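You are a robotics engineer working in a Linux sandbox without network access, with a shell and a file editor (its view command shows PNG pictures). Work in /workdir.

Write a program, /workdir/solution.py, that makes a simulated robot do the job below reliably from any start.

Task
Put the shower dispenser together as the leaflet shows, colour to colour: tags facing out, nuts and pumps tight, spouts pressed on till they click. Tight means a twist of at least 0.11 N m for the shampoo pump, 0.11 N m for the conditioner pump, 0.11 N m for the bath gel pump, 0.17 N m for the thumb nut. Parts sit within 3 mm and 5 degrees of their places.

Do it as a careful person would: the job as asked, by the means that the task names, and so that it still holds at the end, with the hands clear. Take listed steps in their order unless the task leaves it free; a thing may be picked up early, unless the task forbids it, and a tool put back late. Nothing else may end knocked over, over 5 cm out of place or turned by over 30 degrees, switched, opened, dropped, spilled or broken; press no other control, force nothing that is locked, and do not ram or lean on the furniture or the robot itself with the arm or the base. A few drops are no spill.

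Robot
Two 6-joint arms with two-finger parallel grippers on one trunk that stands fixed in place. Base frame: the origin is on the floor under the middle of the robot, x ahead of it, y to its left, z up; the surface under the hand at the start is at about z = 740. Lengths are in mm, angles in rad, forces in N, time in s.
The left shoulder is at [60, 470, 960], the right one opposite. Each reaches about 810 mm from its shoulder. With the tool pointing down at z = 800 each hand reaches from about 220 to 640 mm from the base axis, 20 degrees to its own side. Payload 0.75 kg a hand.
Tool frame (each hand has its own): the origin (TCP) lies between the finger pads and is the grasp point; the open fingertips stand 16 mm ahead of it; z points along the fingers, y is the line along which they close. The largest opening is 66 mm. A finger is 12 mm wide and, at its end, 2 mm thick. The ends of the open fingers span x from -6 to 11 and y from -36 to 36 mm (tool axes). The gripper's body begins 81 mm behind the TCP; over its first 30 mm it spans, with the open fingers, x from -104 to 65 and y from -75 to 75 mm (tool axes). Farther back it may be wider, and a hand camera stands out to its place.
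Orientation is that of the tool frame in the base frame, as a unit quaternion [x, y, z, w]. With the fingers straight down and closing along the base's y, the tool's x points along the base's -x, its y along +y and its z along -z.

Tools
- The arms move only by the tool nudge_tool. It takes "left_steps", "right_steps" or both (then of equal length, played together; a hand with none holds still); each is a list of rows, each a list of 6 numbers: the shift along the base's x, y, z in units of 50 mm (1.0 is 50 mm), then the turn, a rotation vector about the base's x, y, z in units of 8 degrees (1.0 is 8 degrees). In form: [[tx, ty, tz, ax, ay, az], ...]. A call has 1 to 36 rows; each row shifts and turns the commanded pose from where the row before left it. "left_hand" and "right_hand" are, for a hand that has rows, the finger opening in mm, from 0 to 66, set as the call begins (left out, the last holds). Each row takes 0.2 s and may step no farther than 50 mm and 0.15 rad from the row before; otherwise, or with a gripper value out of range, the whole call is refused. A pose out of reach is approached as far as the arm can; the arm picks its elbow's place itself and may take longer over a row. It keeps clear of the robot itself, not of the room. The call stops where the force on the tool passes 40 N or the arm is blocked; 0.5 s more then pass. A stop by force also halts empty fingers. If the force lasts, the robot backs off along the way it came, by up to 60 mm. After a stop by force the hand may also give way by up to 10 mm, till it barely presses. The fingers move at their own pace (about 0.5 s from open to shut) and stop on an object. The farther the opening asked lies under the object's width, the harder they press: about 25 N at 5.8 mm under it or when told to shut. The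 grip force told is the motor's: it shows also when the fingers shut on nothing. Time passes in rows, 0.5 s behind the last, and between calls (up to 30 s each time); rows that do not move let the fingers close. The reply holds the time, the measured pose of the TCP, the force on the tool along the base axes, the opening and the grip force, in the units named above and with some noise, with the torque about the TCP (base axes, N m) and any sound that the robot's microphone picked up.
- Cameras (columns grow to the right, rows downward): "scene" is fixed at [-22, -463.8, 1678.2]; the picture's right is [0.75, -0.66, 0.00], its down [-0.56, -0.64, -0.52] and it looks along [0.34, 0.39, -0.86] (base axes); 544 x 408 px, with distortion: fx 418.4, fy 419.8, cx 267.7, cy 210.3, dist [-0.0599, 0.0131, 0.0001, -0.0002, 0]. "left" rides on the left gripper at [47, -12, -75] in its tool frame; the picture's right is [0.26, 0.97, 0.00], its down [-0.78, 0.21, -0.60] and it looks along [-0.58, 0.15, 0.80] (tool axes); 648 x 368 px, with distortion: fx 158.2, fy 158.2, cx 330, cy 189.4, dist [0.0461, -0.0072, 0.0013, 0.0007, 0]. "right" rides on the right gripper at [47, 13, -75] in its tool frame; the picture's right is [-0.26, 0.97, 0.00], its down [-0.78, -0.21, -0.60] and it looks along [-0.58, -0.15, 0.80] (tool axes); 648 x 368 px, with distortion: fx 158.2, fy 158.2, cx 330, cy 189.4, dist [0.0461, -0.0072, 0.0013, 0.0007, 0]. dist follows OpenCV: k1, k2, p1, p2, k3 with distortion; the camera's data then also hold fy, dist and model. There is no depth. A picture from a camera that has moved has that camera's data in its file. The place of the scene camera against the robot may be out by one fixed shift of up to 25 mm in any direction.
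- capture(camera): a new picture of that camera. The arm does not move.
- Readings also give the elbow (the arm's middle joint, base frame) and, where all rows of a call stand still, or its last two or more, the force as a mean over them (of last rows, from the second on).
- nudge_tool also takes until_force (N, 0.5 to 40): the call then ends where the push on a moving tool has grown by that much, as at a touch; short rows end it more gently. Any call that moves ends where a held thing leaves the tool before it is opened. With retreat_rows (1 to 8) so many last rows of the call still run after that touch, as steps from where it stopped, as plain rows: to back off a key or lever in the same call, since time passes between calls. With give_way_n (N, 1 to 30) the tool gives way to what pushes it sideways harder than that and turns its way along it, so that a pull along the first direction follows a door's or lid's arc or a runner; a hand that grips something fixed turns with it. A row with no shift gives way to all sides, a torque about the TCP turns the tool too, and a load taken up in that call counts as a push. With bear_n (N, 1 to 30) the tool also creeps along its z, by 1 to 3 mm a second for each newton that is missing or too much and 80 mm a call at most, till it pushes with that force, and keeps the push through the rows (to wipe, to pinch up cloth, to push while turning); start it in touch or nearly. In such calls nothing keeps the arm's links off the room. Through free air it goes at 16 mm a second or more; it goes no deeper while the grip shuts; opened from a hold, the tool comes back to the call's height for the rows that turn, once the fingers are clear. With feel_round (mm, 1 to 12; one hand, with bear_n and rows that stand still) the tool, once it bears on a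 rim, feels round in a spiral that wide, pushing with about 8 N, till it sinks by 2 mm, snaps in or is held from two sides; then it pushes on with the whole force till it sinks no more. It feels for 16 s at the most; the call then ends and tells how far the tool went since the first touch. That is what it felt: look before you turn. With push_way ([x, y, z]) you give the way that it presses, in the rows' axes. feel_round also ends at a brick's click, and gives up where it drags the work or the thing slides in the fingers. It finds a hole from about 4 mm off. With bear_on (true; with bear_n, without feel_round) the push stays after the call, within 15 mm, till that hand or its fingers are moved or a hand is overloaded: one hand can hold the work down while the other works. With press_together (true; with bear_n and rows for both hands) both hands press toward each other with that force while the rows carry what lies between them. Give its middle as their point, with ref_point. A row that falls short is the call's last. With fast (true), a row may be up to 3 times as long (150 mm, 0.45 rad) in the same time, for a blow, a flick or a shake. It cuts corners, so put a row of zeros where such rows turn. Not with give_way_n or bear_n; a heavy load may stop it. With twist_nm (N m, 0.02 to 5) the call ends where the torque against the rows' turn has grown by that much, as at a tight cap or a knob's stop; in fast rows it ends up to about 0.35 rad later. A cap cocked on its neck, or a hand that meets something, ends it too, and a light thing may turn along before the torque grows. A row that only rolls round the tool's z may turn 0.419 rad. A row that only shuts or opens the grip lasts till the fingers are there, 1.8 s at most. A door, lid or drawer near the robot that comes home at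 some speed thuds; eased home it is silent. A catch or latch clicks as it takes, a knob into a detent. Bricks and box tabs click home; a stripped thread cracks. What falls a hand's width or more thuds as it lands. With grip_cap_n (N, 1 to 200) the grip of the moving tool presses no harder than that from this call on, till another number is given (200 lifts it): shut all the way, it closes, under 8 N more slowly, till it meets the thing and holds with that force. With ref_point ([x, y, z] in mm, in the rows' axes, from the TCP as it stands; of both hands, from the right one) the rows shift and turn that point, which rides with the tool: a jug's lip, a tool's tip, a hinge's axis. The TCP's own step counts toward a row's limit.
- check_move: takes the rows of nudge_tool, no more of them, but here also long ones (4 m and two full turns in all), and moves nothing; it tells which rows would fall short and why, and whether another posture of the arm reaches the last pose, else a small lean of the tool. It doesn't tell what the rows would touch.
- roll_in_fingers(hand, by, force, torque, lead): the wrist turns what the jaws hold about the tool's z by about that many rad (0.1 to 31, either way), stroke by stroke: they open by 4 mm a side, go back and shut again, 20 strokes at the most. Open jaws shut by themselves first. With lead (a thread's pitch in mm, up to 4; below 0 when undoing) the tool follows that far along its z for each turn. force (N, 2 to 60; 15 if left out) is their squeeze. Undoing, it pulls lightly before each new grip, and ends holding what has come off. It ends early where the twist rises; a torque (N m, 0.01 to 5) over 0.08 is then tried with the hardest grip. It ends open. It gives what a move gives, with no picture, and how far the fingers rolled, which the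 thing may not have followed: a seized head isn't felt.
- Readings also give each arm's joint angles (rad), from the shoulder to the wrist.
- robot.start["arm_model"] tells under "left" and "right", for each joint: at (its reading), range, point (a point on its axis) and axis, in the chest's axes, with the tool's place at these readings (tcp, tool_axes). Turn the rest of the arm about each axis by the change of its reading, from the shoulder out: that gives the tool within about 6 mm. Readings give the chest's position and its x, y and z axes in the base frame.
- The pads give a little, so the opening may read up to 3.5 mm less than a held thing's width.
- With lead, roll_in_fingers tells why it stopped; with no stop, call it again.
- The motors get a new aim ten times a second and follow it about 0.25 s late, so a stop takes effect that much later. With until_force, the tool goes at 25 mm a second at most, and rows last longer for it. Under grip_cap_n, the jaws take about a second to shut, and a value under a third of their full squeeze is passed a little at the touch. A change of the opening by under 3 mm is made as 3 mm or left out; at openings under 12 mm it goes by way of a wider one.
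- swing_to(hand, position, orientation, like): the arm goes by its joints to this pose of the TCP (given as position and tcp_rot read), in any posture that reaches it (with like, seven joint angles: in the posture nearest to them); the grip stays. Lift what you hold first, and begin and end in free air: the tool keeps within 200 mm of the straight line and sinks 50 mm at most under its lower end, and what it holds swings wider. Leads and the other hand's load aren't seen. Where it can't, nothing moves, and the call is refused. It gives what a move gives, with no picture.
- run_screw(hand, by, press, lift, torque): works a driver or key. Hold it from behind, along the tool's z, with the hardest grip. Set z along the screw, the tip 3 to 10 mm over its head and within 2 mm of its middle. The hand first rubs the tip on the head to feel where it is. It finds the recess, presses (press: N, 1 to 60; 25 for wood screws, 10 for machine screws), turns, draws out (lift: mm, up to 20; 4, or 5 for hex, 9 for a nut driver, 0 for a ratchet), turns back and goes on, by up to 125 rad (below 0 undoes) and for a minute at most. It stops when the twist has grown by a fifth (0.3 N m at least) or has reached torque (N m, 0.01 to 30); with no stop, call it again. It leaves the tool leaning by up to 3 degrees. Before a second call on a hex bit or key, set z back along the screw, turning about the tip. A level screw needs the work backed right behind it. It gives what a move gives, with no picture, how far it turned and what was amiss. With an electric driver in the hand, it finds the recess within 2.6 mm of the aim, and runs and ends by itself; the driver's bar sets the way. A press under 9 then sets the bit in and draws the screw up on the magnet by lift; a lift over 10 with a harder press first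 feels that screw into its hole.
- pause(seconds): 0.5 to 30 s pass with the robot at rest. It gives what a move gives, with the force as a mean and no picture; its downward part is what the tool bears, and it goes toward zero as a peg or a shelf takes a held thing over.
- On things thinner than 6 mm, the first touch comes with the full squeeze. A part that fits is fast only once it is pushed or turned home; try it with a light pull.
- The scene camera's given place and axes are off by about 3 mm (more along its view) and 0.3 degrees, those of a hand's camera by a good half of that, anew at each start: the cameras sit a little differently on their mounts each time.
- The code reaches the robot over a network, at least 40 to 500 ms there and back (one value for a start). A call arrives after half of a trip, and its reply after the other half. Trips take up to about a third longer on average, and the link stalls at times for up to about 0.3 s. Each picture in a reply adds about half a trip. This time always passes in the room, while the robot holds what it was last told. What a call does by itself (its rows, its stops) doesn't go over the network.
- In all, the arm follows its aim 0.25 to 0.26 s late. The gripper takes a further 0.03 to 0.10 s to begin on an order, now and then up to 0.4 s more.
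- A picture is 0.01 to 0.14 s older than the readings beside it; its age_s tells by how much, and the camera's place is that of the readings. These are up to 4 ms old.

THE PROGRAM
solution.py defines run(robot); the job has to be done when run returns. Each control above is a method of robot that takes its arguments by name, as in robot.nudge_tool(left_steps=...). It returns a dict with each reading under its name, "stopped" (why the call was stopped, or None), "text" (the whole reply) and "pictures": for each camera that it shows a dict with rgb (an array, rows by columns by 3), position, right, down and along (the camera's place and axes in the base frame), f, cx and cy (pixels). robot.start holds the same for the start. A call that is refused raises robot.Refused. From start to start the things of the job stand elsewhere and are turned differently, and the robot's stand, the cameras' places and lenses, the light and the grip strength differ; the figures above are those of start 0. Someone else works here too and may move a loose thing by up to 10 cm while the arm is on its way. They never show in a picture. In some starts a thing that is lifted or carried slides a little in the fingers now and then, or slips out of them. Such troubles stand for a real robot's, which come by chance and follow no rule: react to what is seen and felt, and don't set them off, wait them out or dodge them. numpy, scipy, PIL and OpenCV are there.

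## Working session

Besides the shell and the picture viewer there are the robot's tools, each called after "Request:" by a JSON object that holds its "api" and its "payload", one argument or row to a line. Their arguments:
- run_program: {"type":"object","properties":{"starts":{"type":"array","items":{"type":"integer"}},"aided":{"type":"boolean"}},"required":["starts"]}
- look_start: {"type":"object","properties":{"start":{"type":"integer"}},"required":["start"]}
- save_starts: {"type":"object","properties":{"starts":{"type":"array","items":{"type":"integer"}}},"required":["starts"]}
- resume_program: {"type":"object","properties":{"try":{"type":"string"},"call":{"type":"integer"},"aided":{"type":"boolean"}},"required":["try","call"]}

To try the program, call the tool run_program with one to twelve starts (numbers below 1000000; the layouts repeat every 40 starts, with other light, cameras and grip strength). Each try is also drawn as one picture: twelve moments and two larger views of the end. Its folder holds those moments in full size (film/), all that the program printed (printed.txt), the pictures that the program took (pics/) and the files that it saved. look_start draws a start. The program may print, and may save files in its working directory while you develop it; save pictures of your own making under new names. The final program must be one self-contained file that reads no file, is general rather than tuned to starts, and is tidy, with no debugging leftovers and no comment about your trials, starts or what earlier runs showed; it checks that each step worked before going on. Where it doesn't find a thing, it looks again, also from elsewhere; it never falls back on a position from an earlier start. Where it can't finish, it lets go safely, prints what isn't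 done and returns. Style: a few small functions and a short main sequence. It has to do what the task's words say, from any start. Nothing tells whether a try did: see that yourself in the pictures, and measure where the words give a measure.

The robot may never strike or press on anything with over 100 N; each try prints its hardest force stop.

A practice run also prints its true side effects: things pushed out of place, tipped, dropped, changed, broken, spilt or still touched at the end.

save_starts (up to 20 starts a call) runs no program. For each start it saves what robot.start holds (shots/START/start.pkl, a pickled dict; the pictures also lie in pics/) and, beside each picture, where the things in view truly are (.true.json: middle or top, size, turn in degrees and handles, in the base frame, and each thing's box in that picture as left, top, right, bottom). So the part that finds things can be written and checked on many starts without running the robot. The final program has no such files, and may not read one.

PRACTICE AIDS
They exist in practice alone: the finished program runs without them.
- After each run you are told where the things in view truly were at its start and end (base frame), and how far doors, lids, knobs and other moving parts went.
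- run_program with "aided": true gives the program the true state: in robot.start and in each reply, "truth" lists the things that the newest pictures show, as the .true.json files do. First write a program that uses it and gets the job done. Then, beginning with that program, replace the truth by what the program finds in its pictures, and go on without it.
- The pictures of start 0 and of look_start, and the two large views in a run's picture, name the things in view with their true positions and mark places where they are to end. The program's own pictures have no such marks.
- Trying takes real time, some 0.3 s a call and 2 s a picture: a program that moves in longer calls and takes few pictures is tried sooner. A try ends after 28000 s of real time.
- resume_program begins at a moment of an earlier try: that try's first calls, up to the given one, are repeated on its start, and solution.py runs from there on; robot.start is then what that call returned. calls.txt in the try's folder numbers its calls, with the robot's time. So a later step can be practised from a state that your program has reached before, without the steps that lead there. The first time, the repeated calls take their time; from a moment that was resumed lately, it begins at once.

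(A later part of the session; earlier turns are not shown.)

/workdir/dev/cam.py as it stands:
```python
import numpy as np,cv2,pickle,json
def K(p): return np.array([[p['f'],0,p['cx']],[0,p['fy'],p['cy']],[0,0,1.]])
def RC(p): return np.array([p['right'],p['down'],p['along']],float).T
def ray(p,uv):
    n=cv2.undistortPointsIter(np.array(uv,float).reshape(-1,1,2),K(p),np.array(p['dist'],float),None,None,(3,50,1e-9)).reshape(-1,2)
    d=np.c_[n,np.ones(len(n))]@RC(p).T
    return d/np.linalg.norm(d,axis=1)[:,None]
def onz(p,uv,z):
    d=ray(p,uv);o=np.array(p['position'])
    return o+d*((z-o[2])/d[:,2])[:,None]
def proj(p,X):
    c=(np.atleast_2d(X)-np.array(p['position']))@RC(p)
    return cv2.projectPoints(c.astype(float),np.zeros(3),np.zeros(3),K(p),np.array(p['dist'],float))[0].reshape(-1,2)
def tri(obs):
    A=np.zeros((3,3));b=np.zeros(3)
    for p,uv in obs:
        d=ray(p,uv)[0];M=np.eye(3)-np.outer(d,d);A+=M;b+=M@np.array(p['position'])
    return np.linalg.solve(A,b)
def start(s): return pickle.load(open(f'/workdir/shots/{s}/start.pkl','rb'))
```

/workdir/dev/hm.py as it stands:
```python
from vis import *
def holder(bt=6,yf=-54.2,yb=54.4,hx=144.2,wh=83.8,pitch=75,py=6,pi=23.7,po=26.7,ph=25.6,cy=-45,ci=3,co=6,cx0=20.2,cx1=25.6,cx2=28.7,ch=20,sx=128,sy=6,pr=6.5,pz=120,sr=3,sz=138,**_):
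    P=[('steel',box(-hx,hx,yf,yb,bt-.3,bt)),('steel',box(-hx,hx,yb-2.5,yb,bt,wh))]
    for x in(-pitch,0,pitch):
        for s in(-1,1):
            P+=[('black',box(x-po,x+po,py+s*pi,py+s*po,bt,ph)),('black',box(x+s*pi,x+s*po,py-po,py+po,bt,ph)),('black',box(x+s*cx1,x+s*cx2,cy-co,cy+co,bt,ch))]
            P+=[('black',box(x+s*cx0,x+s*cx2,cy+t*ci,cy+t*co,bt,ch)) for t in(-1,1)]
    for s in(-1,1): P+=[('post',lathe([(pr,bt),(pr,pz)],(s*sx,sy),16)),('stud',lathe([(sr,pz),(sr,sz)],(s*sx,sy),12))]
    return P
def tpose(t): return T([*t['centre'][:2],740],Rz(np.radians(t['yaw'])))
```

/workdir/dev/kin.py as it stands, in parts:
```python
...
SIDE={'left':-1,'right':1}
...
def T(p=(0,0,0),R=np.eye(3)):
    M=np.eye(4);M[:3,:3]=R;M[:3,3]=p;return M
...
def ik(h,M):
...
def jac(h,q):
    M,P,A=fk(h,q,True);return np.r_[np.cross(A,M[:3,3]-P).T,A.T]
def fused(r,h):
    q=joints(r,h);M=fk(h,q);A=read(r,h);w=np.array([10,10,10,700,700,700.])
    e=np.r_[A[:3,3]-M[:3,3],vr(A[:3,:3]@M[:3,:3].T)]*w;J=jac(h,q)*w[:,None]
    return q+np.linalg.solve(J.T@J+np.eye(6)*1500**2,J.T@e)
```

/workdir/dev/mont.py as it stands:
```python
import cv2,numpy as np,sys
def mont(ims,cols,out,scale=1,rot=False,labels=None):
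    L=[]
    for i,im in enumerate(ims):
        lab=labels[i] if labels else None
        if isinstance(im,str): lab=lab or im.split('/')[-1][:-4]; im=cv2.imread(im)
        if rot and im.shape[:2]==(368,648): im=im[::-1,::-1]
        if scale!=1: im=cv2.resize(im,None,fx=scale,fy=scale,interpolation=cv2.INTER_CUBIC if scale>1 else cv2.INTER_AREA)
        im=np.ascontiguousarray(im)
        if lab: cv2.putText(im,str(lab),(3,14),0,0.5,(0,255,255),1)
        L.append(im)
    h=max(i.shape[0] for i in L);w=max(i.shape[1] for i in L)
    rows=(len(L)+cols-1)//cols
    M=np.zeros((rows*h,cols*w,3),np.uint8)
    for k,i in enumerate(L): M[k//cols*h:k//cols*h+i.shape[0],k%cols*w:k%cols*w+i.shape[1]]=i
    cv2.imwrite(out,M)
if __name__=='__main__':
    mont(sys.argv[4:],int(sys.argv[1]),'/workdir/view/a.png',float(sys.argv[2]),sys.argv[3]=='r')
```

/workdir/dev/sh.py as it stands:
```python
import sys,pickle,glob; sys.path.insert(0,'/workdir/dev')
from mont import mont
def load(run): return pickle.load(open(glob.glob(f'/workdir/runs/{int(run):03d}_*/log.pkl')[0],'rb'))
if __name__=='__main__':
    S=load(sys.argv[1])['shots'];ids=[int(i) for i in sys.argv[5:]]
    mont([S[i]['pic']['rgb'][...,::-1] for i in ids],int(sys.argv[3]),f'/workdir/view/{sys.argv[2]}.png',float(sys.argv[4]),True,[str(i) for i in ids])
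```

View /workdir/start0/pics/000_scene.png

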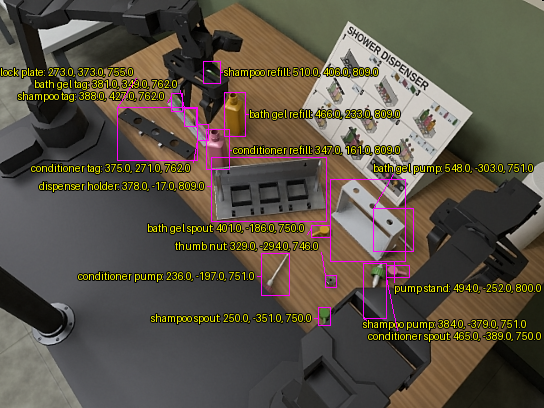

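View /workdir/view/lay.png

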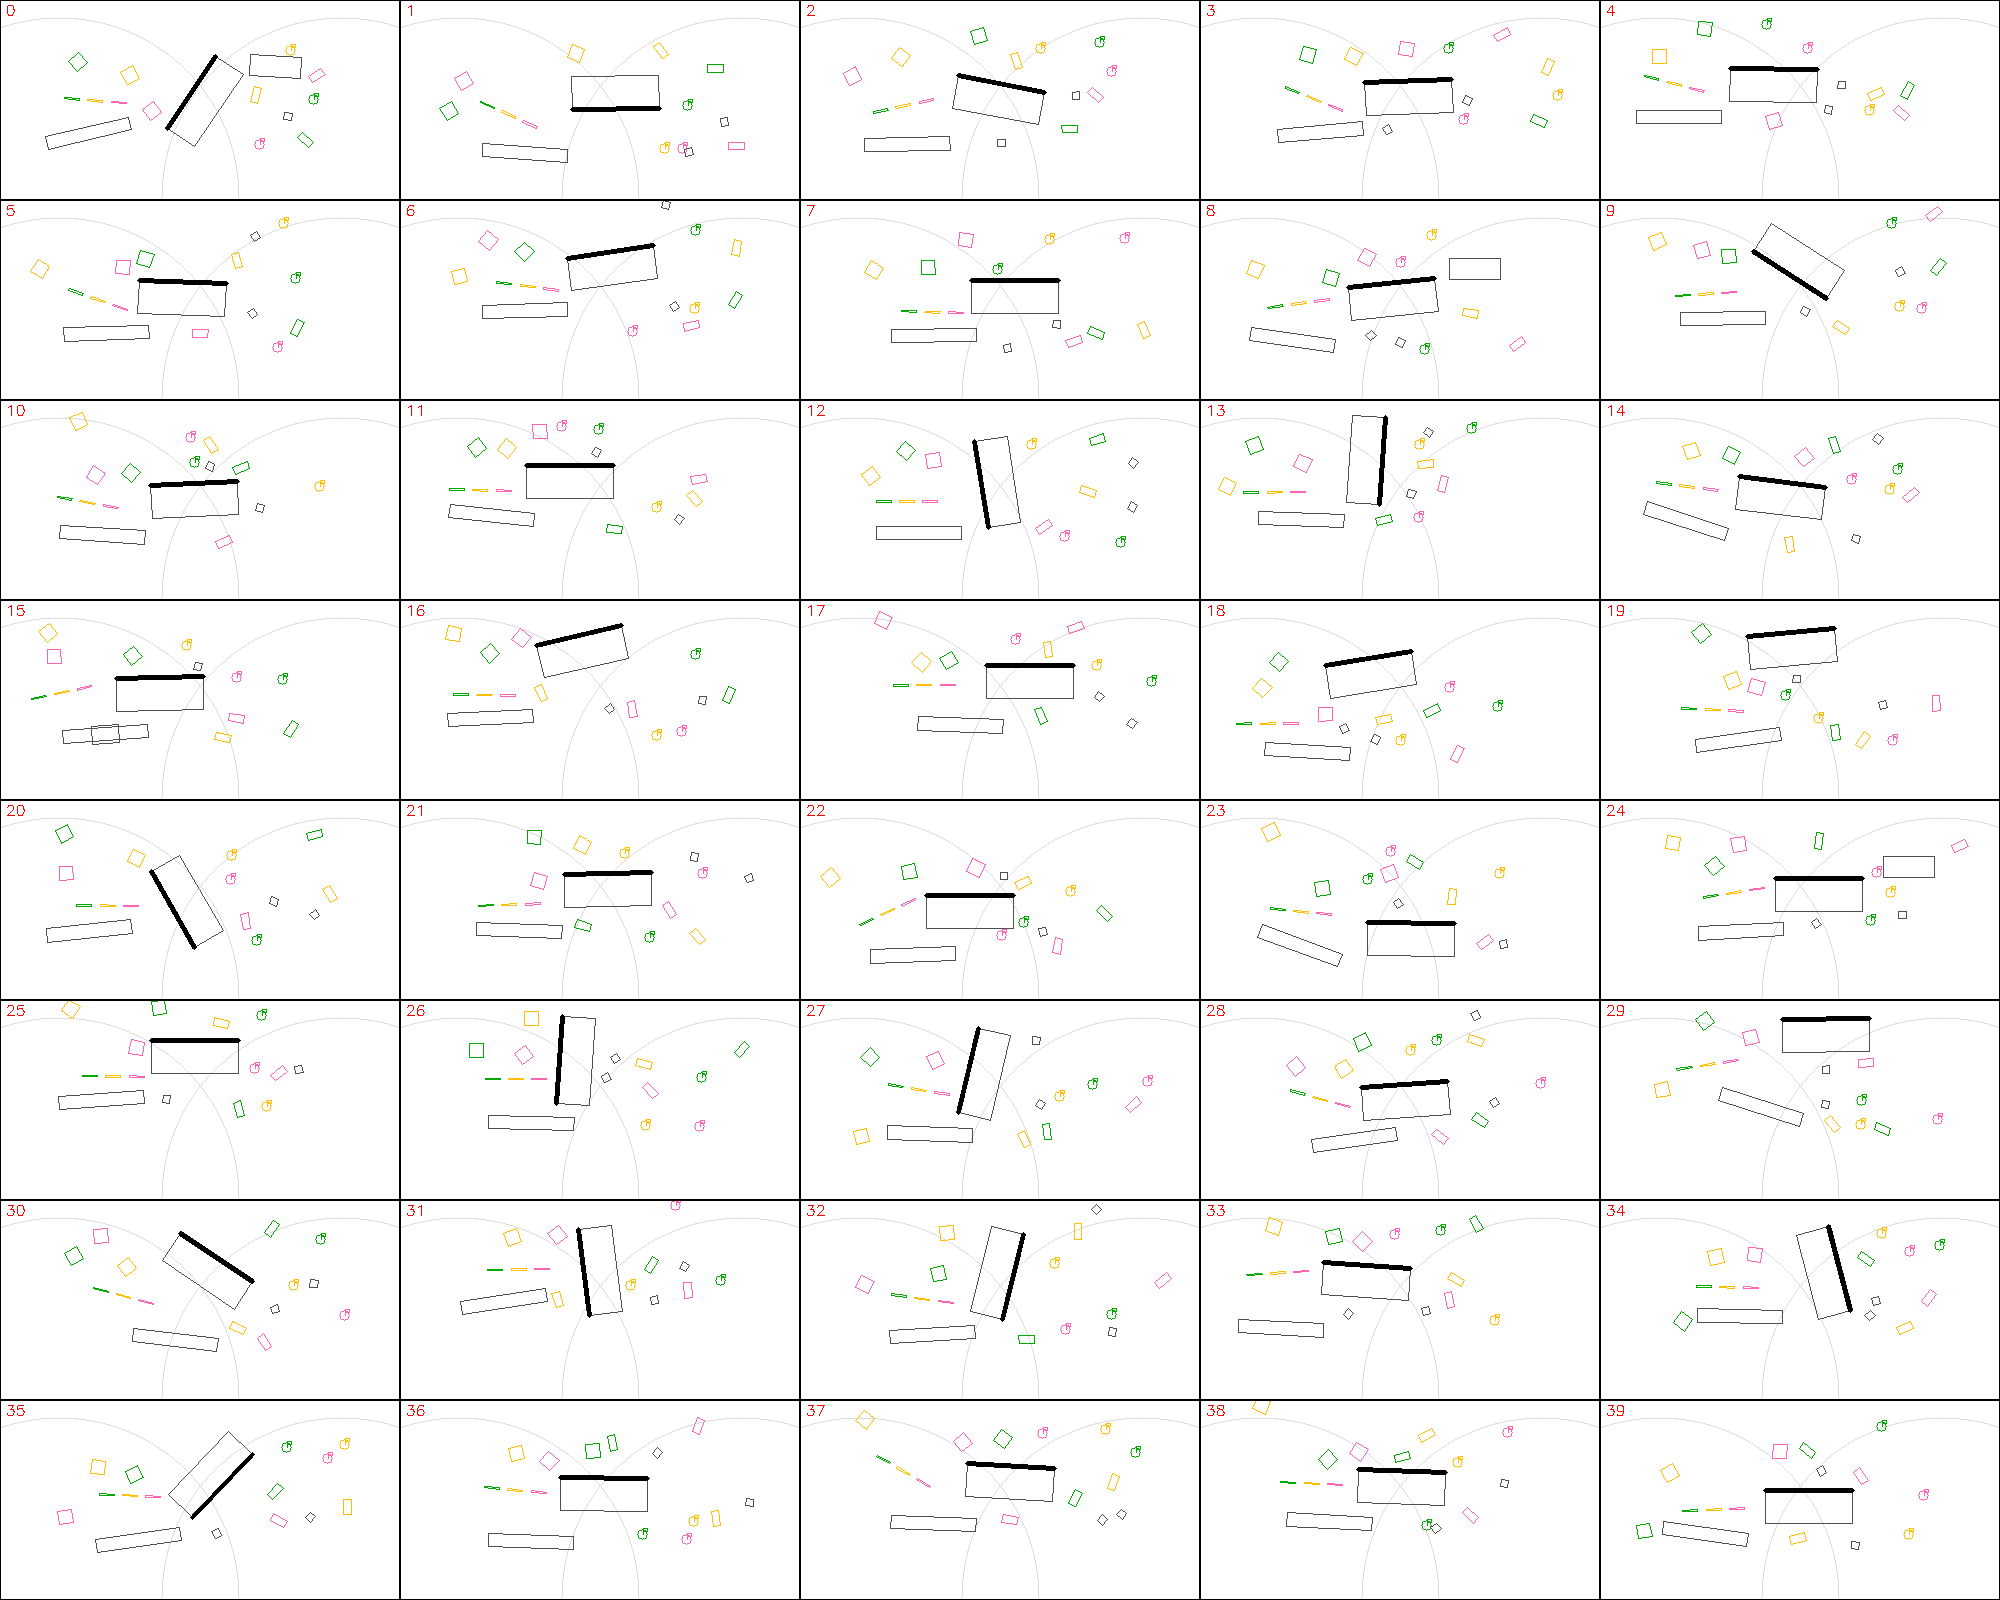

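```bash
cd /workdir; python3 dev/sh.py 5 a 2 1.4 47 45 12 17; python3 - <<'E'
import sys; sys.path.insert(0,'dev')
from sh import load
S=load(5)['shots']
import numpy as np
for i,s in enumerate(S):
    h=s['cam']
    print(i,h,s['tag'],np.round(s['pic']['position']), end=' | ')
E
```

```text
0 right  [ 306. -386. 1125.] | 1 left  [ 282.   43. 1065.] | 2 left holder [289.  37. 986.] | 3 left holder [273.  39. 901.] | 4 left holder [255. -24. 890.] | 5 left holder [245. -28. 921.] | 6 left holder [340.  78. 987.] | 7 left holder [ 377.  138. 1000.] | 8 left holder [378. 137. 953.] | 9 left holder [ 447.   61. 1001.] | 10 left holder [409.  38. 982.] | 11 left tags [ 353.  186. 1022.] | 12 left tags [308. 296. 908.] | 13 left tags [274. 319. 864.] | 14 left tags [395. 338. 936.] | 15 left tags [447. 284. 971.] | 16 left plate [222. 253. 981.] | 17 left plate [221. 252. 898.] | 18 left plate [160. 254. 859.] | 19 left plate [266. 218. 896.] | 20 left plate [266. 335. 871.] | 21 left plate [326. 278. 926.] | 22 left  [ 301.  254. 1025.] | 23 left bottle [ 469.  287. 1014.] | 24 left bottle [386. 288. 934.] | 25 left  [ 400.  287. 1084.] | 26 left leaflet [ 472.  134. 1008.] | 27 left  [ 307.  385. 1131.] | 28 scene  [  -9. -113. 2199.] | 29 right  [ 300. -140. 1076.] | 30 right holder [292. -97. 981.] | 31 right holder [264. -98. 888.] | 32 right holder [ 339. -138.  983.] | 33 right holder [ 376. -199.  988.] | 34 right holder [ 340. -260.  936.] | 35 right holder [ 447. -124.  994.] | 36 right holder [393. -60. 981.] | 37 right  [ 322. -236.  989.] | 38 right nut [ 327. -232.  876.] | 39 right pump [ 265. -267.  872.] | 40 right pump [ 262. -198.  871.] | 41 right pump [ 203. -249.  847.] | 42 right spout [ 257. -451.  924.] | 43 right spout [ 265. -451.  871.] | 44 right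 spout [ 298. -512.  870.] | 45 right pump [ 353. -487.  878.] | 46 right pump [ 368. -555.  878.] | 47 right pump [ 432. -423.  850.] | 48 right  [ 350. -437. 1018.] | 49 right stand [ 408. -320. 1007.] | 50 right  [ 404. -287. 1063.] | 51 right leaflet [ 522. -158.  960.] | 52 right leaflet [514. -91. 953.] | 53 right leaflet [ 544. -153. 1008.] | 54 right  [ 357. -386. 1121.] | 55 scene  [  -9. -113. 2199.] | 
```

View /workdir/view/a.png

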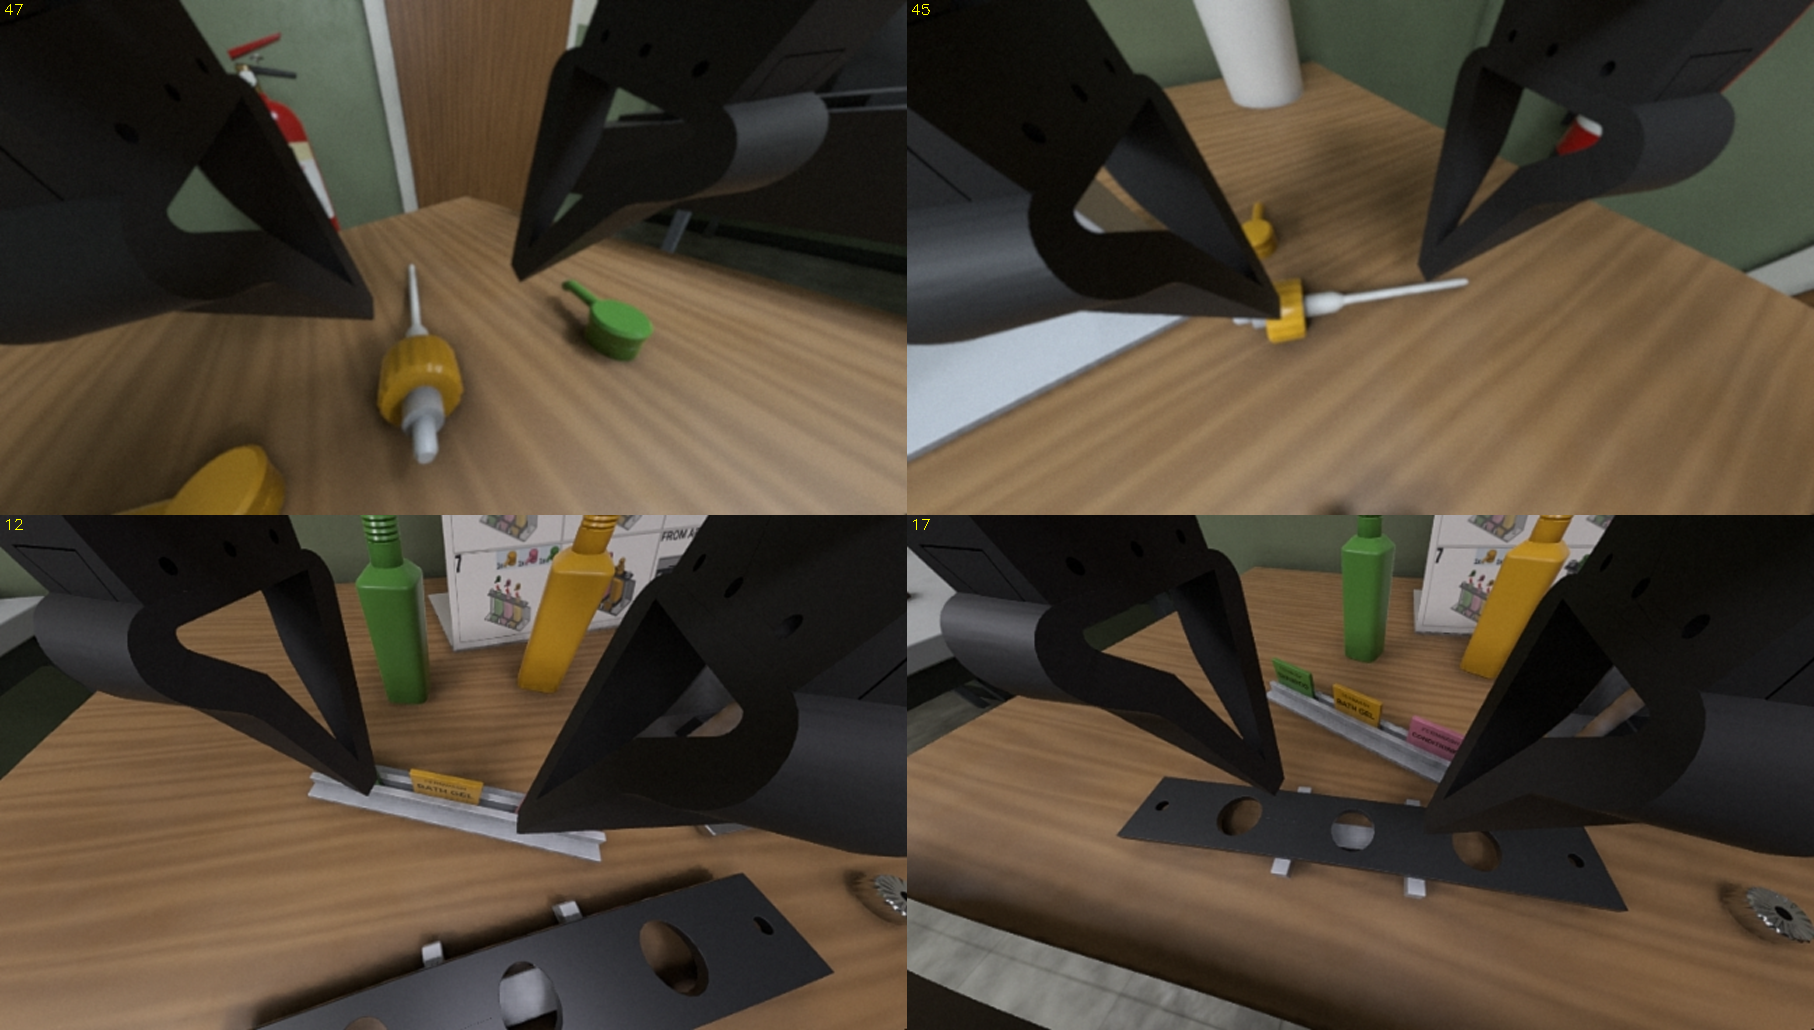

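```bash
cd /workdir; cat solution.py; cat > dev/stiff.py <<'E'
from kin import *
import glob
np.set_printoptions(precision=2,suppress=True,linewidth=170)
for f in sorted(glob.glob('/workdir/runs/00[5-9]*/log.pkl')):
    L=pickle.load(open(f,'rb'))['log']
    for h in SIDE:
        E=[];Tq=[]
        for l in L:
            if l['h']!=h: continue
            r=l['r'];q=fused(r,h);c=ik(h,l['cmd'])
            if c is None or abs(c-q).max()>.06: continue
            F=r.get(h+'_mean force',r[h+'_wrist_force'])
            J=jac(h,q);J[:3]/=1000
            E.append((c-q)*1000);Tq.append(-J.T@np.r_[F,r[h+'_moment']])
        if len(E)<15: continue
        E=np.array(E);Tq=np.array(Tq);print(f[14:25],h,len(E))
        out=[]
        for j in range(6):
            p=np.polyfit(E[:,j],Tq[:,j],1);out.append(f'K{p[0]*1000:6.1f} e0 {-p[1]/p[0]:5.1f} sd {np.std(Tq[:,j]-np.polyval(p,E[:,j]))/abs(p[0]):4.1f}/{E[:,j].std():4.1f}')
        print('  ',' | '.join(out))
E
cd dev; python3 stiff.py
```

```text
import sys; sys.path.insert(0,'/workdir/dev')
from kin import *
import re
D=np.radians
np.set_printoptions(precision=1,suppress=True,linewidth=170)
def run(robot):
    g=Rig(robot);h='right';f=open('out.txt','w')
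    B=g.cmd[h].copy()
    def chk():
        o=[]
        for d in ([12,0,0],[0,-16,0],[0,0,10]):
            t=robot.check_move(right_steps=[d+[0,0,0]])['text'];m=re.search(r'short by ([\d.]+)',t);o.append(m and m.group(1))
        return o
    def rep(tag,c=False):
        M=read(g.r,h);C=g.cmd[h]
        print(tag,'cmd',C[:3,3]-B[:3,3],'pos',M[:3,3]-B[:3,3],'lag',(ik(h,C)-fused(g.r,h))*1000,'F',np.array(g.r[h+'_wrist_force']),chk() if c else '',file=f)
    def st(d,n=1,**kw):
        c=g.cmd[h];g.play(h,[T(np.array(d)*(i+1)/n)@c for i in range(n)],**kw)
    rep('s',1)
    for i in range(4): st([0,.01,0]);rep('tiny',1)
    for i in range(12): st([0,.5,0]);rep('y.5')
    rep('e',1)
    for i in range(5): st([0,3,0],6);rep('y3/6')
    for i in range(4): 
        c=g.cmd[h];g.play(h,[T([0,3,0])@c]*3);rep('y3+0')
    for i in range(3):
        st([0,200,0],5);st([0,-200,0],5);rep('big',1)
    for i in range(3):
        st([100,0,-60],3);st([-100,0,60],3);rep('bigx',1)
    for i in range(3):
        c=g.cmd[h];g.gol(h,c@T(R=Rz(1.5)));g.gol(h,c);rep('roll',1)
005_start3/ left 41
   K  -3.5 e0   9.8 sd 63.6/ 5.7 | K   8.2 e0  20.2 sd 86.4/23.7 | K  33.4 e0  -3.1 sd 47.4/16.2 | K  -1.4 e0  10.0 sd 70.5/16.6 | K  -0.7 e0 304.3 sd 1381.0/18.4 | K   0.2 e0 -51.5 sd 137.6/17.1
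005_start3/ right 54
   K  -1.2 e0  25.5 sd 191.7/ 5.5 | K  25.1 e0   9.0 sd 25.7/18.4 | K  61.5 e0  -1.5 sd 22.2/12.1 | K   1.0 e0   5.3 sd 98.8/12.6 | K   7.0 e0  10.1 sd 118.2/14.0 | K   0.4 e0   7.8 sd 69.7/12.3
006_start44 left 50
   K   8.8 e0  -6.3 sd 23.2/ 7.2 | K -12.5 e0 -37.6 sd 43.7/20.5 | K  34.4 e0  23.9 sd 54.7/21.0 | K  -1.8 e0  -1.5 sd 55.6/17.0 | K -17.5 e0 -42.1 sd 74.7/19.5 | K  -0.3 e0  12.2 sd 85.5/14.1
006_start44 right 43
   K  -7.1 e0  -0.8 sd 49.2/ 6.5 | K -14.3 e0 -44.8 sd 45.4/17.1 | K  41.5 e0  18.7 sd 40.9/14.4 | K  -1.8 e0  -3.9 sd 53.4/14.2 | K  10.4 e0 -18.6 sd 134.8/11.8 | K   0.3 e0  11.0 sd 72.8/10.3
006_start50 left 52
   K  10.0 e0  -8.0 sd 16.8/ 6.9 | K  -0.8 e0 -293.3 sd 966.4/22.1 | K  29.5 e0  12.4 sd 59.3/19.5 | K  -0.3 e0  58.2 sd 331.5/13.5 | K   2.6 e0  48.0 sd 499.8/19.1 | K   0.7 e0  -4.6 sd 34.5/ 8.7
006_start50 right 54
   K  -5.0 e0  13.6 sd 41.4/ 6.4 | K  -7.1 e0 -55.0 sd 70.9/20.6 | K  20.9 e0  18.0 sd 79.9/19.4 | K   3.0 e0 -18.0 sd 25.0/15.6 | K   5.7 e0 -21.6 sd 229.8/19.1 | K   0.5 e0   3.6 sd 48.2/12.9
006_start71 left 40
   K -17.0 e0  -4.0 sd 19.2/ 4.4 | K -14.0 e0 -41.8 sd 33.8/19.6 | K  73.4 e0  10.5 sd 20.3/17.1 | K  -1.2 e0  54.5 sd 68.1/13.1 | K -41.5 e0 -15.0 sd 29.4/15.3 | K  -0.3 e0 -24.5 sd 67.1/11.7
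006_start71 right 51
   K   1.2 e0   8.4 sd 175.7/ 6.1 | K -14.9 e0 -36.2 sd 31.7/17.4 | K  34.4 e0  19.0 sd 44.1/16.7 | K   0.1 e0 -17.7 sd 1153.9/14.9 | K  -9.7 e0 -37.2 sd 126.0/16.6 | K   0.0 e0 216.4 sd 553.2/11.8
```

```bash
cd /workdir; cat runs/009_start50/out.txt; cd dev; python3 - <<'E'
from kin import *
np.set_printoptions(precision=1,suppress=True,linewidth=170)
L=pickle.load(open('/workdir/runs/006_start50/log.pkl','rb'))['log'];h='right'
for l in [l for l in L if l['h']==h][:34]:
    r=l['r'];q=fused(r,h);c=ik(h,l['cmd']);F=r.get(h+'_mean force',r[h+'_wrist_force']);J=jac(h,q);J[:3]/=1000
    print(r['time'],(c-q)*1000,(-J.T@np.r_[F,r[h+'_moment']]).round(2).tolist())
E
```

```text
s cmd [0. 0. 0.] pos [0. 0. 0.] lag [-0.3 -0.2  0.1  0.5  0.  -0.9] F [-0.3 -0.2 -0.1] ['438.0', None, '401.0']
tiny cmd [0. 0. 0.] pos [-0.1 -0.2  0.3] lag [-1.  -0.9  2.2  2.  -3.4 -1. ] F [-0.4 -1.9 -2.3] ['438.0', None, '401.0']
tiny cmd [0. 0. 0.] pos [-0.2  0.   0.5] lag [-1.3 -0.7  2.6  1.9 -3.2 -1. ] F [-1.  -1.4 -1.3] ['438.0', None, '401.0']
tiny cmd [0. 0. 0.] pos [-0.3  0.1  0.6] lag [-1.8 -1.1  3.5  2.1 -3.8 -1.1] F [-1.  -1.3 -1. ] ['438.0', None, '401.0']
tiny cmd [0. 0. 0.] pos [-0.3  0.1  0.7] lag [-1.7 -1.1  3.9  2.1 -4.3 -1.1] F [-0.7 -1.  -0.9] ['438.0', None, '401.0']
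y.5 cmd [0.  0.5 0. ] pos [-0.3  0.2  0.8] lag [-1.3  0.5  1.9  2.1 -3.6 -0.2] F [-2.3 -1.9 -2.2] 
y.5 cmd [0. 1. 0.] pos [-0.3  0.3  0.9] lag [-0.9  1.7  0.8  2.3 -3.4  0.4] F [-1.6 -3.2 -1.3] 
y.5 cmd [0.  1.5 0. ] pos [-0.5  0.5  0.9] lag [-0.7  3.3 -1.3  2.  -2.6  0.6] F [-0.5 -2.  -0.3] 
y.5 cmd [0. 2. 0.] pos [-0.5  0.6  1.2] lag [-0.1  5.2 -3.1  2.  -1.9  1.2] F [-2.4 -4.1 -2.1] 
y.5 cmd [0.  2.5 0. ] pos [-0.5  0.7  1.3] lag [ 0.4  6.7 -4.7  1.8 -1.3  1.8] F [-3.4 -3.2 -3.2] 
y.5 cmd [0. 3. 0.] pos [-0.5  0.9  1.4] lag [ 0.4  7.7 -6.1  2.3 -0.8  2.3] F [-1.9 -2.9 -2. ] 
y.5 cmd [0.  3.5 0. ] pos [-0.4  1.1  1.7] lag [ 0.9  9.  -6.8  2.4 -0.4  1.3] F [-1.8 -4.1 -3.8] 
y.5 cmd [0. 4. 0.] pos [-0.5  1.   1.8] lag [ 1.4 11.1 -9.2  2.5  0.2  1.9] F [-1.7 -4.5 -3.6] 
y.5 cmd [0.  4.5 0. ] pos [-0.1  2.3  1.8] lag [ 1.4  9.3 -6.9  2.3  1.3  2.7] F [-2.7 -3.9 -3.5] 
y.5 cmd [0. 5. 0.] pos [-0.9  3.1  2.7] lag [-0.3 10.  -4.5  1.8 -0.4  1.7] F [-2.5 -4.6 -2.9] 
y.5 cmd [0.  5.5 0. ] pos [-0.8  3.4  2.7] lag [ 0.1  9.9 -4.4  2.1 -1.3  2.3] F [-2.  -4.9 -3.2] 
y.5 cmd [0. 6. 0.] pos [-0.4  3.7  2.7] lag [ 1.  10.9 -5.9  2.2  0.2  3. ] F [-2.6 -4.  -1.7] 
e cmd [0. 6. 0.] pos [-0.4  3.7  2.7] lag [ 1.  10.9 -5.9  2.2  0.2  3. ] F [-2.6 -4.  -1.7] ['445.0', None, '406.0']
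y3/6 cmd [0. 9. 0.] pos [-0.8  6.8  2.8] lag [-0.2 10.4 -5.   2.4 -0.5 -0. ] F [-2.2 -5.2 -3.3] 
y3/6 cmd [ 0. 12.  0.] pos [-0.1  9.7  1.6] lag [ 1.4 10.9 -9.8  2.5  4.2  1.5] F [-2.4 -5.7 -3.6] 
y3/6 cmd [ 0. 15.  0.] pos [ 0.3 13.   1.8] lag [ 1.9  8.8 -6.5  2.4  2.   1.2] F [-3.  -5.  -2.5] 
y3/6 cmd [ 0. 18.  0.] pos [ 0.2 15.9  2.2] lag [ 1.6  9.2 -5.7  2.7  1.7  1.6] F [-3.2 -5.2 -4.7] 
y3/6 cmd [ 0. 21.  0.] pos [-0.6 18.9  2.7] lag [ 0.  10.6 -6.1  2.5  0.2  0.8] F [-2.4 -5.9 -3.8] 
y3+0 cmd [ 0. 24.  0.] pos [-0.5 21.9  2.5] lag [-0.1  9.7 -5.4  3.1 -0.4  1.1] F [-3.3 -6.2 -3.7] 
y3+0 cmd [ 0. 27.  0.] pos [-0.3 25.2  2.4] lag [ 0.   9.1 -5.1  2.9  1.1  0.6] F [-2.2 -5.  -3.1] 
y3+0 cmd [ 0. 30.  0.] pos [-0.5 29.   2.8] lag [-1.4  5.6  1.5  3.4 -2.8  0.6] F [-3.4 -6.4 -4.5] 
y3+0 cmd [ 0. 33.  0.] pos [-0.8 31.7  2.6] lag [-1.6  8.1 -3.2  3.3 -0.4 -0.8] F [-2.9 -6.4 -4.1] 
big cmd [ 0. 33.  0.] pos [  1.1 -85.6  -2.8] lag [ 169.4  354.3 -474.3    2.2  109.   171.3] F [2.8 4.4 3. ] ['372.0', '87.0', '369.0']
big cmd [ 0. 33.  0.] pos [  2.2 -84.8  -2. ] lag [ 170.7  350.4 -467.8    1.3  107.5  171.5] F [3.3 4.4 3.3] ['373.0', '87.0', '369.0']
big cmd [ 0. 33.  0.] pos [  2.7 -86.1  -2.2] lag [ 174.1  352.2 -470.3    1.5  107.4  175.4] F [3.1 3.3 2.6] ['373.0', '87.0', '369.0']
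bigx cmd [ 0. 33.  0.] pos [  2.8 -87.9  -3.4] lag [ 179.3  362.8 -486.1   -1.   120.9  180. ] F [3.4 4.1 2. ] ['371.0', '87.0', '369.0']
bigx cmd [ 0. 33.  0.] pos [  3.1 -86.3  -3. ] lag [ 177.1  357.8 -479.1   -1.   118.6  177.2] F [3.5 3.  1.5] ['372.0', '87.0', '369.0']
bigx cmd [ 0. 33.  0.] pos [  3.5 -86.   -3. ] lag [ 177.4  355.8 -477.    -0.9  118.1  177.2] F [2.7 4.  1.8] ['372.0', '87.0', '369.0']
roll cmd [ 0. 33.  0.] pos [  1.  -88.2  -3.1] lag [ 174.1  362.3 -484.6    2.   112.6  171. ] F [3.1 3.5 2.9] ['372.0', '87.0', '369.0']
roll cmd [ 0. 33.  0.] pos [  0.5 -88.9  -1.3] lag [ 175.   365.4 -482.1    0.5  108.   172.8] F [2.7 3.8 2.9] ['372.0', '87.0', '369.0']
roll cmd [ 0. 33.  0.] pos [  0.1 -88.7  -1.3] lag [ 173.4  366.8 -483.9    0.8  110.4  170.1] F [2.5 3.4 2.2] ['372.0', '87.0', '369.0']
7.6 [  9.3 -23.1  31.5 -14.2 -32.6  13.1] [-0.09, -0.29, 1.28, -0.02, 0.9, -0.0]
146.2 [  8.9   1.7  21.   18.7 -56.4 -22.4] [-0.03, -0.41, -1.41, 0.21, -0.78, 0.0]
147.5 [  6.7   0.6  21.3  18.2 -52.8 -22.8] [-0.02, 0.03, -0.97, 0.17, -0.69, 0.03]
150.0 [  3.3   0.9  12.   22.  -41.  -27.3] [-0.39, -0.96, -2.17, 0.32, -1.13, -0.03]
151.2 [  2.8  -4.7  21.9  22.1 -48.4 -25.5] [-0.29, -0.28, -1.77, 0.23, -1.12, -0.04]
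154.0 [  6.1 -10.1  32.3 -38.3 -56.6  35.7] [0.56, -0.72, -2.12, -0.1, -1.47, 0.01]
155.4 [  3.5 -11.   33.  -24.8 -56.7  28.7] [0.55, -0.21, -1.57, -0.07, -1.27, -0.04]
158.4 [  1.2 -16.5  29.9  -3.3 -40.7   7.9] [-0.02, -0.87, -2.02, 0.0, -1.57, 0.01]
159.7 [  1.5 -16.9  31.   -5.2 -43.5   7.6] [-0.05, -1.04, -2.22, 0.06, -1.67, 0.03]
162.2 [  3.6 -24.   32.2 -14.1 -42.9  12.3] [0.09, -1.27, -2.08, 0.01, -1.58, 0.02]
163.4 [  4.5 -23.7  33.7 -14.7 -45.6  10.3] [-0.05, -1.15, -1.97, 0.02, -1.51, 0.0]
166.3 [  5.9 -42.4  86.3 -18.9 -90.2  10.7] [0.63, -1.55, -2.27, 0.02, -2.14, -0.05]
167.5 [  5.4 -52.1 105.7 -16.9 -90.4  13.8] [0.36, -1.2, -1.99, -0.07, -1.95, -0.05]
170.6 [ -2.7 -58.9  46.    6.8 -46.6  -5.7] [-0.1, 0.16, 1.99, -0.01, 1.98, -0.01]
171.8 [ -2.9 -57.5  42.9   6.9 -46.4  -2.9] [-0.08, 0.58, 2.22, 0.06, 1.94, 0.01]
173.9 [ -3.4 -21.4  36.2   5.  -48.   -9.7] [0.04, -1.03, -2.22, -0.08, -1.83, -0.03]
175.3 [ -2.8 -26.5  45.4   5.2 -53.2  -8. ] [0.03, -1.21, -2.35, 0.0, -1.85, 0.02]
179.3 [  2.2 -49.8  31.4 -14.2 -40.3  12.2] [-0.08, 0.2, 2.37, -0.04, 2.1, 0.03]
180.5 [  2.7 -48.5  29.3 -14.4 -39.   12. ] [-0.13, 0.45, 2.29, -0.05, 1.86, 0.04]
183.1 [  7.4 -48.   32.5 -19.5 -30.9  13.8] [-0.11, 0.47, 2.2, -0.02, 1.88, -0.02]
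184.4 [  8.1 -46.9  31.  -21.2 -32.   12. ] [-0.18, 0.2, 2.04, -0.06, 1.87, 0.0]
186.9 [ 11.8 -38.6  21.  -21.  -27.4  17.7] [0.19, -0.21, 1.79, 0.1, 1.46, 0.03]
188.1 [ 11.9 -35.5  15.3 -21.3 -21.9  15.6] [0.2, 0.02, 1.46, 0.08, 1.15, 0.01]
190.6 [  5.9  13.5  -3.9 -21.5 -14.   18.9] [-0.13, 0.79, 0.43, -0.02, -0.13, 0.03]
191.8 [  7.2  11.9  -3.2 -21.1 -13.8  17. ] [-0.05, 0.54, 0.08, -0.04, -0.29, 0.02]
194.4 [ 13.6   6.3 -13.  -21.3  -1.2  15.1] [0.1, -0.63, -1.9, 0.07, -1.21, 0.01]
195.6 [ 12.3   6.3 -11.2 -21.1  -2.4  13.2] [0.13, -0.55, -1.81, 0.05, -1.16, 0.04]
198.3 [ 13.9 -32.2  11.1 -21.  -19.3   8. ] [-0.06, 0.63, 2.09, -0.01, 1.23, -0.02]
199.6 [ 13.7 -31.1   9.5 -21.4 -19.6  10.1] [0.26, 0.17, 1.96, 0.12, 1.39, -0.0]
202.7 [  2.4 -16.9   4.  -21.4 -20.8  14.2] [-0.28, 0.25, 1.71, -0.15, 1.0, 0.04]
204.0 [  4.6 -14.6   0.6 -21.2 -19.5  14.4] [0.1, 0.0, 1.68, 0.01, 1.09, -0.02]
206.9 [ 10.5  21.5 -29.4 -20.3   2.1  23.8] [-0.01, -0.2, -1.61, 0.1, -1.14, 0.01]
208.3 [ 10.7  19.  -27.4 -20.2   5.3  21.8] [0.01, -0.28, -1.61, 0.12, -1.07, 0.02]
211.5 [ -2.3  21.2 -24.    5.6  11.8  -0.1] [0.17, -0.34, -1.84, 0.01, -1.11, -0.01]
```

```bash
cd /workdir/dev; cat cal2.py; python3 cal2.py | head -60; python3 - <<'E'
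from kin import *
from sh import load
S=load(5)['shots'];p=S[3]['pic']
print({k:(v if k!='rgb' else v.shape) for k,v in p.items()});print(S[3]['r']['text'])
E
```

```text
from hm import *
from scipy.optimize import least_squares
from cam import start
np.set_printoptions(precision=2,suppress=True,linewidth=170)
out=pickle.load(open('cal.pkl','rb'));sh=Shot(start(0)['pictures']['left'])
def grav(h,q):
    M,P,A=fk(h,q,True);com=[(P[1]+P[2])/2,(P[2]+P[3])/2,P[3]+M[:3,2]*90];ms=[.8,.7,.9];tau=np.zeros(6)
    for j in range(6):
        for k in range(3):
            if k>=[0,0,1,2,2,3][j]: tau[j]+=A[j]@np.cross(com[k]-P[j],[0,0,-9.81*ms[k]])/1000
    return tau
for (st,h),(H,L) in out.items():
    for l in L:
        l['qq']=ik(h,l['read']);l['tau']=grav(h,l['qq']);l['lag']=ik(h,l['cmd'])-l['qq']
    print(st,h,len(L),'raw rot err',np.mean([np.degrees(np.linalg.norm(vr((H@inv(l['M'])@inv(l['cam']))[:3,:3]))) for l in L]).round(2))
    for name,groups in [('off',[0,1,2]),('comp',[0,1,2,3]),('comp+sign',[0,1,2,3,4]),('comp+lag',[0,1,2,3,5]),('comp+base',[0,1,2,3,6]),('all',[0,1,2,3,4,5,6,7])]:
        def unpack(x):
            X=np.zeros((8,6));X[groups]=x.reshape(-1,6);return X
        def pred(X,l):
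            q=l['qq'];dq=np.radians(X[0]+X[3]*l['tau']+X[4]*np.tanh(l['tau']/.05)+X[5]*np.tanh(l['lag']/.004))
            C=T([400,0,740])@twist(X[6]*[1,1,1,.0175,.0175,.0175])@T([-400,0,-740])@fk(h,q+dq)@inv(l['read'])@l['cam']@twist(X[1]*[1,1,1,.00175,.00175,.00175])
            M=inv(C)@H@twist(X[2]*[1,1,1,0,0,.0175]);M[:3,3]/=1+X[7,0]*.01
            return M
        def res(x):
            X=unpack(x);r=[]
            for l in L:
                P=l['P'][::12];r.append(np.sum((sh.px(act(pred(X,l),P))-sh.px(act(l['M'],P)))*l['n'][::12],1))
            return np.r_[np.concatenate(r),x*.3]
        s=least_squares(res,np.zeros(6*len(groups)),method='lm',max_nfev=200);X=unpack(s.x)
        E=[inv(l['M']@inv(pred(X,l))) for l in L]
        print('  ',name,'px',np.sqrt(np.mean(s.fun[:-len(s.x)]**2)).round(3),'mm',np.sqrt(np.mean([np.sum((act(e,[0,0,100])-[0,0,100])**2) for e in E])).round(2),'deg',np.degrees(np.sqrt(np.mean([np.sum(vr(e[:3,:3])**2) for e in E]))).round(2), *([X[0],X[1],X[2,:3],X[3]] if name=='comp' else []))
    print(X)
44 left 22 raw rot err 2.43
   off px 0.337 mm 2.7 deg 0.59
   comp px 0.262 mm 2.51 deg 0.56 [ 0.14  1.35 -1.89 -1.22 -1.18 -1.19] [ 1.86 -3.92  3.76  1.07 -0.03 -0.38] [ 5.67  5.73 -6.66] [ 0.   -0.12  0.43  0.09  0.39  0.  ]
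   comp+sign px 0.24 mm 2.33 deg 0.52
   comp+lag px 0.224 mm 2.32 deg 0.5
   comp+base px 0.22 mm 1.79 deg 0.39
   all px 0.151 mm 1.37 deg 0.32
[[ 0.24  0.08 -0.89 -1.29 -0.91 -1.13]
 [ 1.12 -2.39  2.59  0.59  0.3  -0.1 ]
 [ 1.16  1.03 -0.17  0.    0.    1.  ]
 [ 0.   -0.03  0.51 -0.34 -0.46  0.  ]
 [ 0.    0.08 -0.89  0.06  0.08  0.  ]
 [ 0.01  0.01  0.01  0.06  0.05  0.02]
 [-1.01  1.17  0.17 -0.02  0.3   1.21]
 [-0.91  0.    0.    0.    0.    0.  ]]
44 right 22 raw rot err 2.88
   off px 0.31 mm 2.04 deg 0.37
   comp px 0.275 mm 1.68 deg 0.3 [-0.84  0.88 -1.12  2.87 -0.88 -2.53] [-1.66 -3.09  0.32  0.61  1.16  0.36] [-4.3   2.67 -0.56] [ 0.   -0.08  0.24  0.4  -0.13  0.  ]
   comp+sign px 0.269 mm 1.64 deg 0.31
   comp+lag px 0.254 mm 1.57 deg 0.3
   comp+base px 0.254 mm 1.4 deg 0.29
   all px 0.175 mm 1.17 deg 0.25
[[-0.82  0.68 -0.35  2.84 -1.05 -2.54]
 [-1.3  -2.12  0.08  0.76  0.32 -0.03]
 [-0.45  0.22 -2.23  0.    0.    0.08]
 [ 0.   -0.04  0.1   0.21  0.06  0.  ]
 [ 0.    0.68 -0.35 -0.01  0.01  0.  ]
 [ 0.05  0.01  0.01  0.04 -0.16  0.02]
 [-0.23 -0.45  2.23  0.51 -0.44  0.02]
 [-1.4   0.    0.    0.    0.    0.  ]]
71 left 22 raw rot err 3.76
   off px 0.427 mm 2.41 deg 0.45
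   comp px 0.331 mm 2.27 deg 0.43 [-0.94  1.5   0.34  3.15  0.81  0.16] [ 1.68 -2.02  0.32 -1.1  -1.21 -0.79] [ 0.57 -0.72 -1.01] [ 0.   -0.09 -0.31  0.25  1.13  0.  ]
   comp+sign px 0.33 mm 2.26 deg 0.43
   comp+lag px 0.319 mm 2.25 deg 0.43
   comp+base px 0.321 mm 2.11 deg 0.41
   all px 0.304 mm 2.06 deg 0.41
[[-0.9   0.79  0.03  3.16  0.89  0.12]
 [ 1.36 -1.57 -0.51 -1.45 -0.77 -0.36]
 [ 0.03  0.07 -0.34  0.    0.    0.19]
 [ 0.   -0.08 -0.26  0.32  1.    0.  ]
 [ 0.    0.79  0.03 -0.06 -0.02  0.  ]
 [ 0.01 -0.   -0.01 -0.03 -0.04  0.04]
 [-0.02 -0.07  0.34  0.01 -0.   -0.29]
 [-0.5   0.    0.    0.    0.    0.  ]]
71 right 22 raw rot err 2.56
   off px 0.278 mm 2.89 deg 0.58
   comp px 0.273 mm 2.83 deg 0.56 [-0.64  0.09 -0.43  1.53  0.86 -3.4 ] [-0.57  0.13 -0.54 -0.52  0.14 -0.21] [1.98 1.76 4.03] [ 0.   -0.04  0.03 -0.03  0.08  0.  ]
   comp+sign px 0.262 mm 2.78 deg 0.55
   comp+lag px 0.244 mm 2.65 deg 0.55
   comp+base px 0.236 mm 2.57 deg 0.54
   all px 0.177 mm 2.25 deg 0.5
[[-0.64 -0.2  -0.06  1.49  0.89 -3.38]
 [-0.32  0.33 -0.82 -1.07 -0.24 -0.58]
 [-0.42 -0.35  1.69  0.    0.    0.38]
 [ 0.    0.03  0.04  0.6  -0.03  0.  ]
 [ 0.   -0.2  -0.06 -0.07  0.02  0.  ]
 [ 0.04 -0.02 -0.    0.04 -0.03  0.08]
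 [ 0.38  0.4  -1.69  0.44  0.07  0.2 ]
 [-0.93  0.    0.    0.    0.    0.  ]]
{'position': array([273.4,  38.9, 901.2]), 'right': array([-0.2469,  0.9657, -0.0811]), 'down': array([0.5929, 0.2167, 0.7755]), 'along': array([ 0.7665,  0.1433, -0.626 ]), 'f': 158.2, 'cx': 330.0, 'cy': 189.4, 'fy': 158.2, 'dist': array([ 0.0461, -0.0072,  0.0013,  0.0007,  0.    ]), 'model': 'radial', 'age_s': 0.027, 'rgb': (368, 648, 3)}
time: 10.2
left_position: [339.5, 51.4, 840.3]
left_tcp_rot: [-0.001, 0.991, -0.008, 0.132]
left_wrist_force: [0.8, -0.8, 1.7]
left_mean force: [0.78, -1.38, 1.68]
left_moment: [0.11, 0.11, 0.05]
left_gripper_width: 66.1
left_grasp_force: 0.0
left_joint angles: [1.07, 0.572, 0.0, 1.51, -0.279, 0.937, 1.225]
left_elbow: [162.0, 283.8, 1180.1]
right_position: [351.5, -399.1, 1048.6]
right_tcp_rot: [0.0, 1.0, 0.0, -0.003]
right_wrist_force: [2.8, 0.6, 0.1]
right_mean force: [3.29, 0.67, 0.22]
right_moment: [0.06, -0.12, 0.0]
right_gripper_width: 66.1
right_grasp_force: 0.0
right_joint angles: [0.237, -0.19, 0.0, 1.819, 0.0, 1.518, 0.237]
right_elbow: [61.9, -470.0, 1266.0]
left joints allow a turn about the tool's z of: [4.189, -1.745]
chest position: [0.0, 0.1, 960.1]
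chest axes: [[1.0, 0.0, 0.0], [0.0, 1.0, 0.0], [0.0, 0.0, 1.0]]
```

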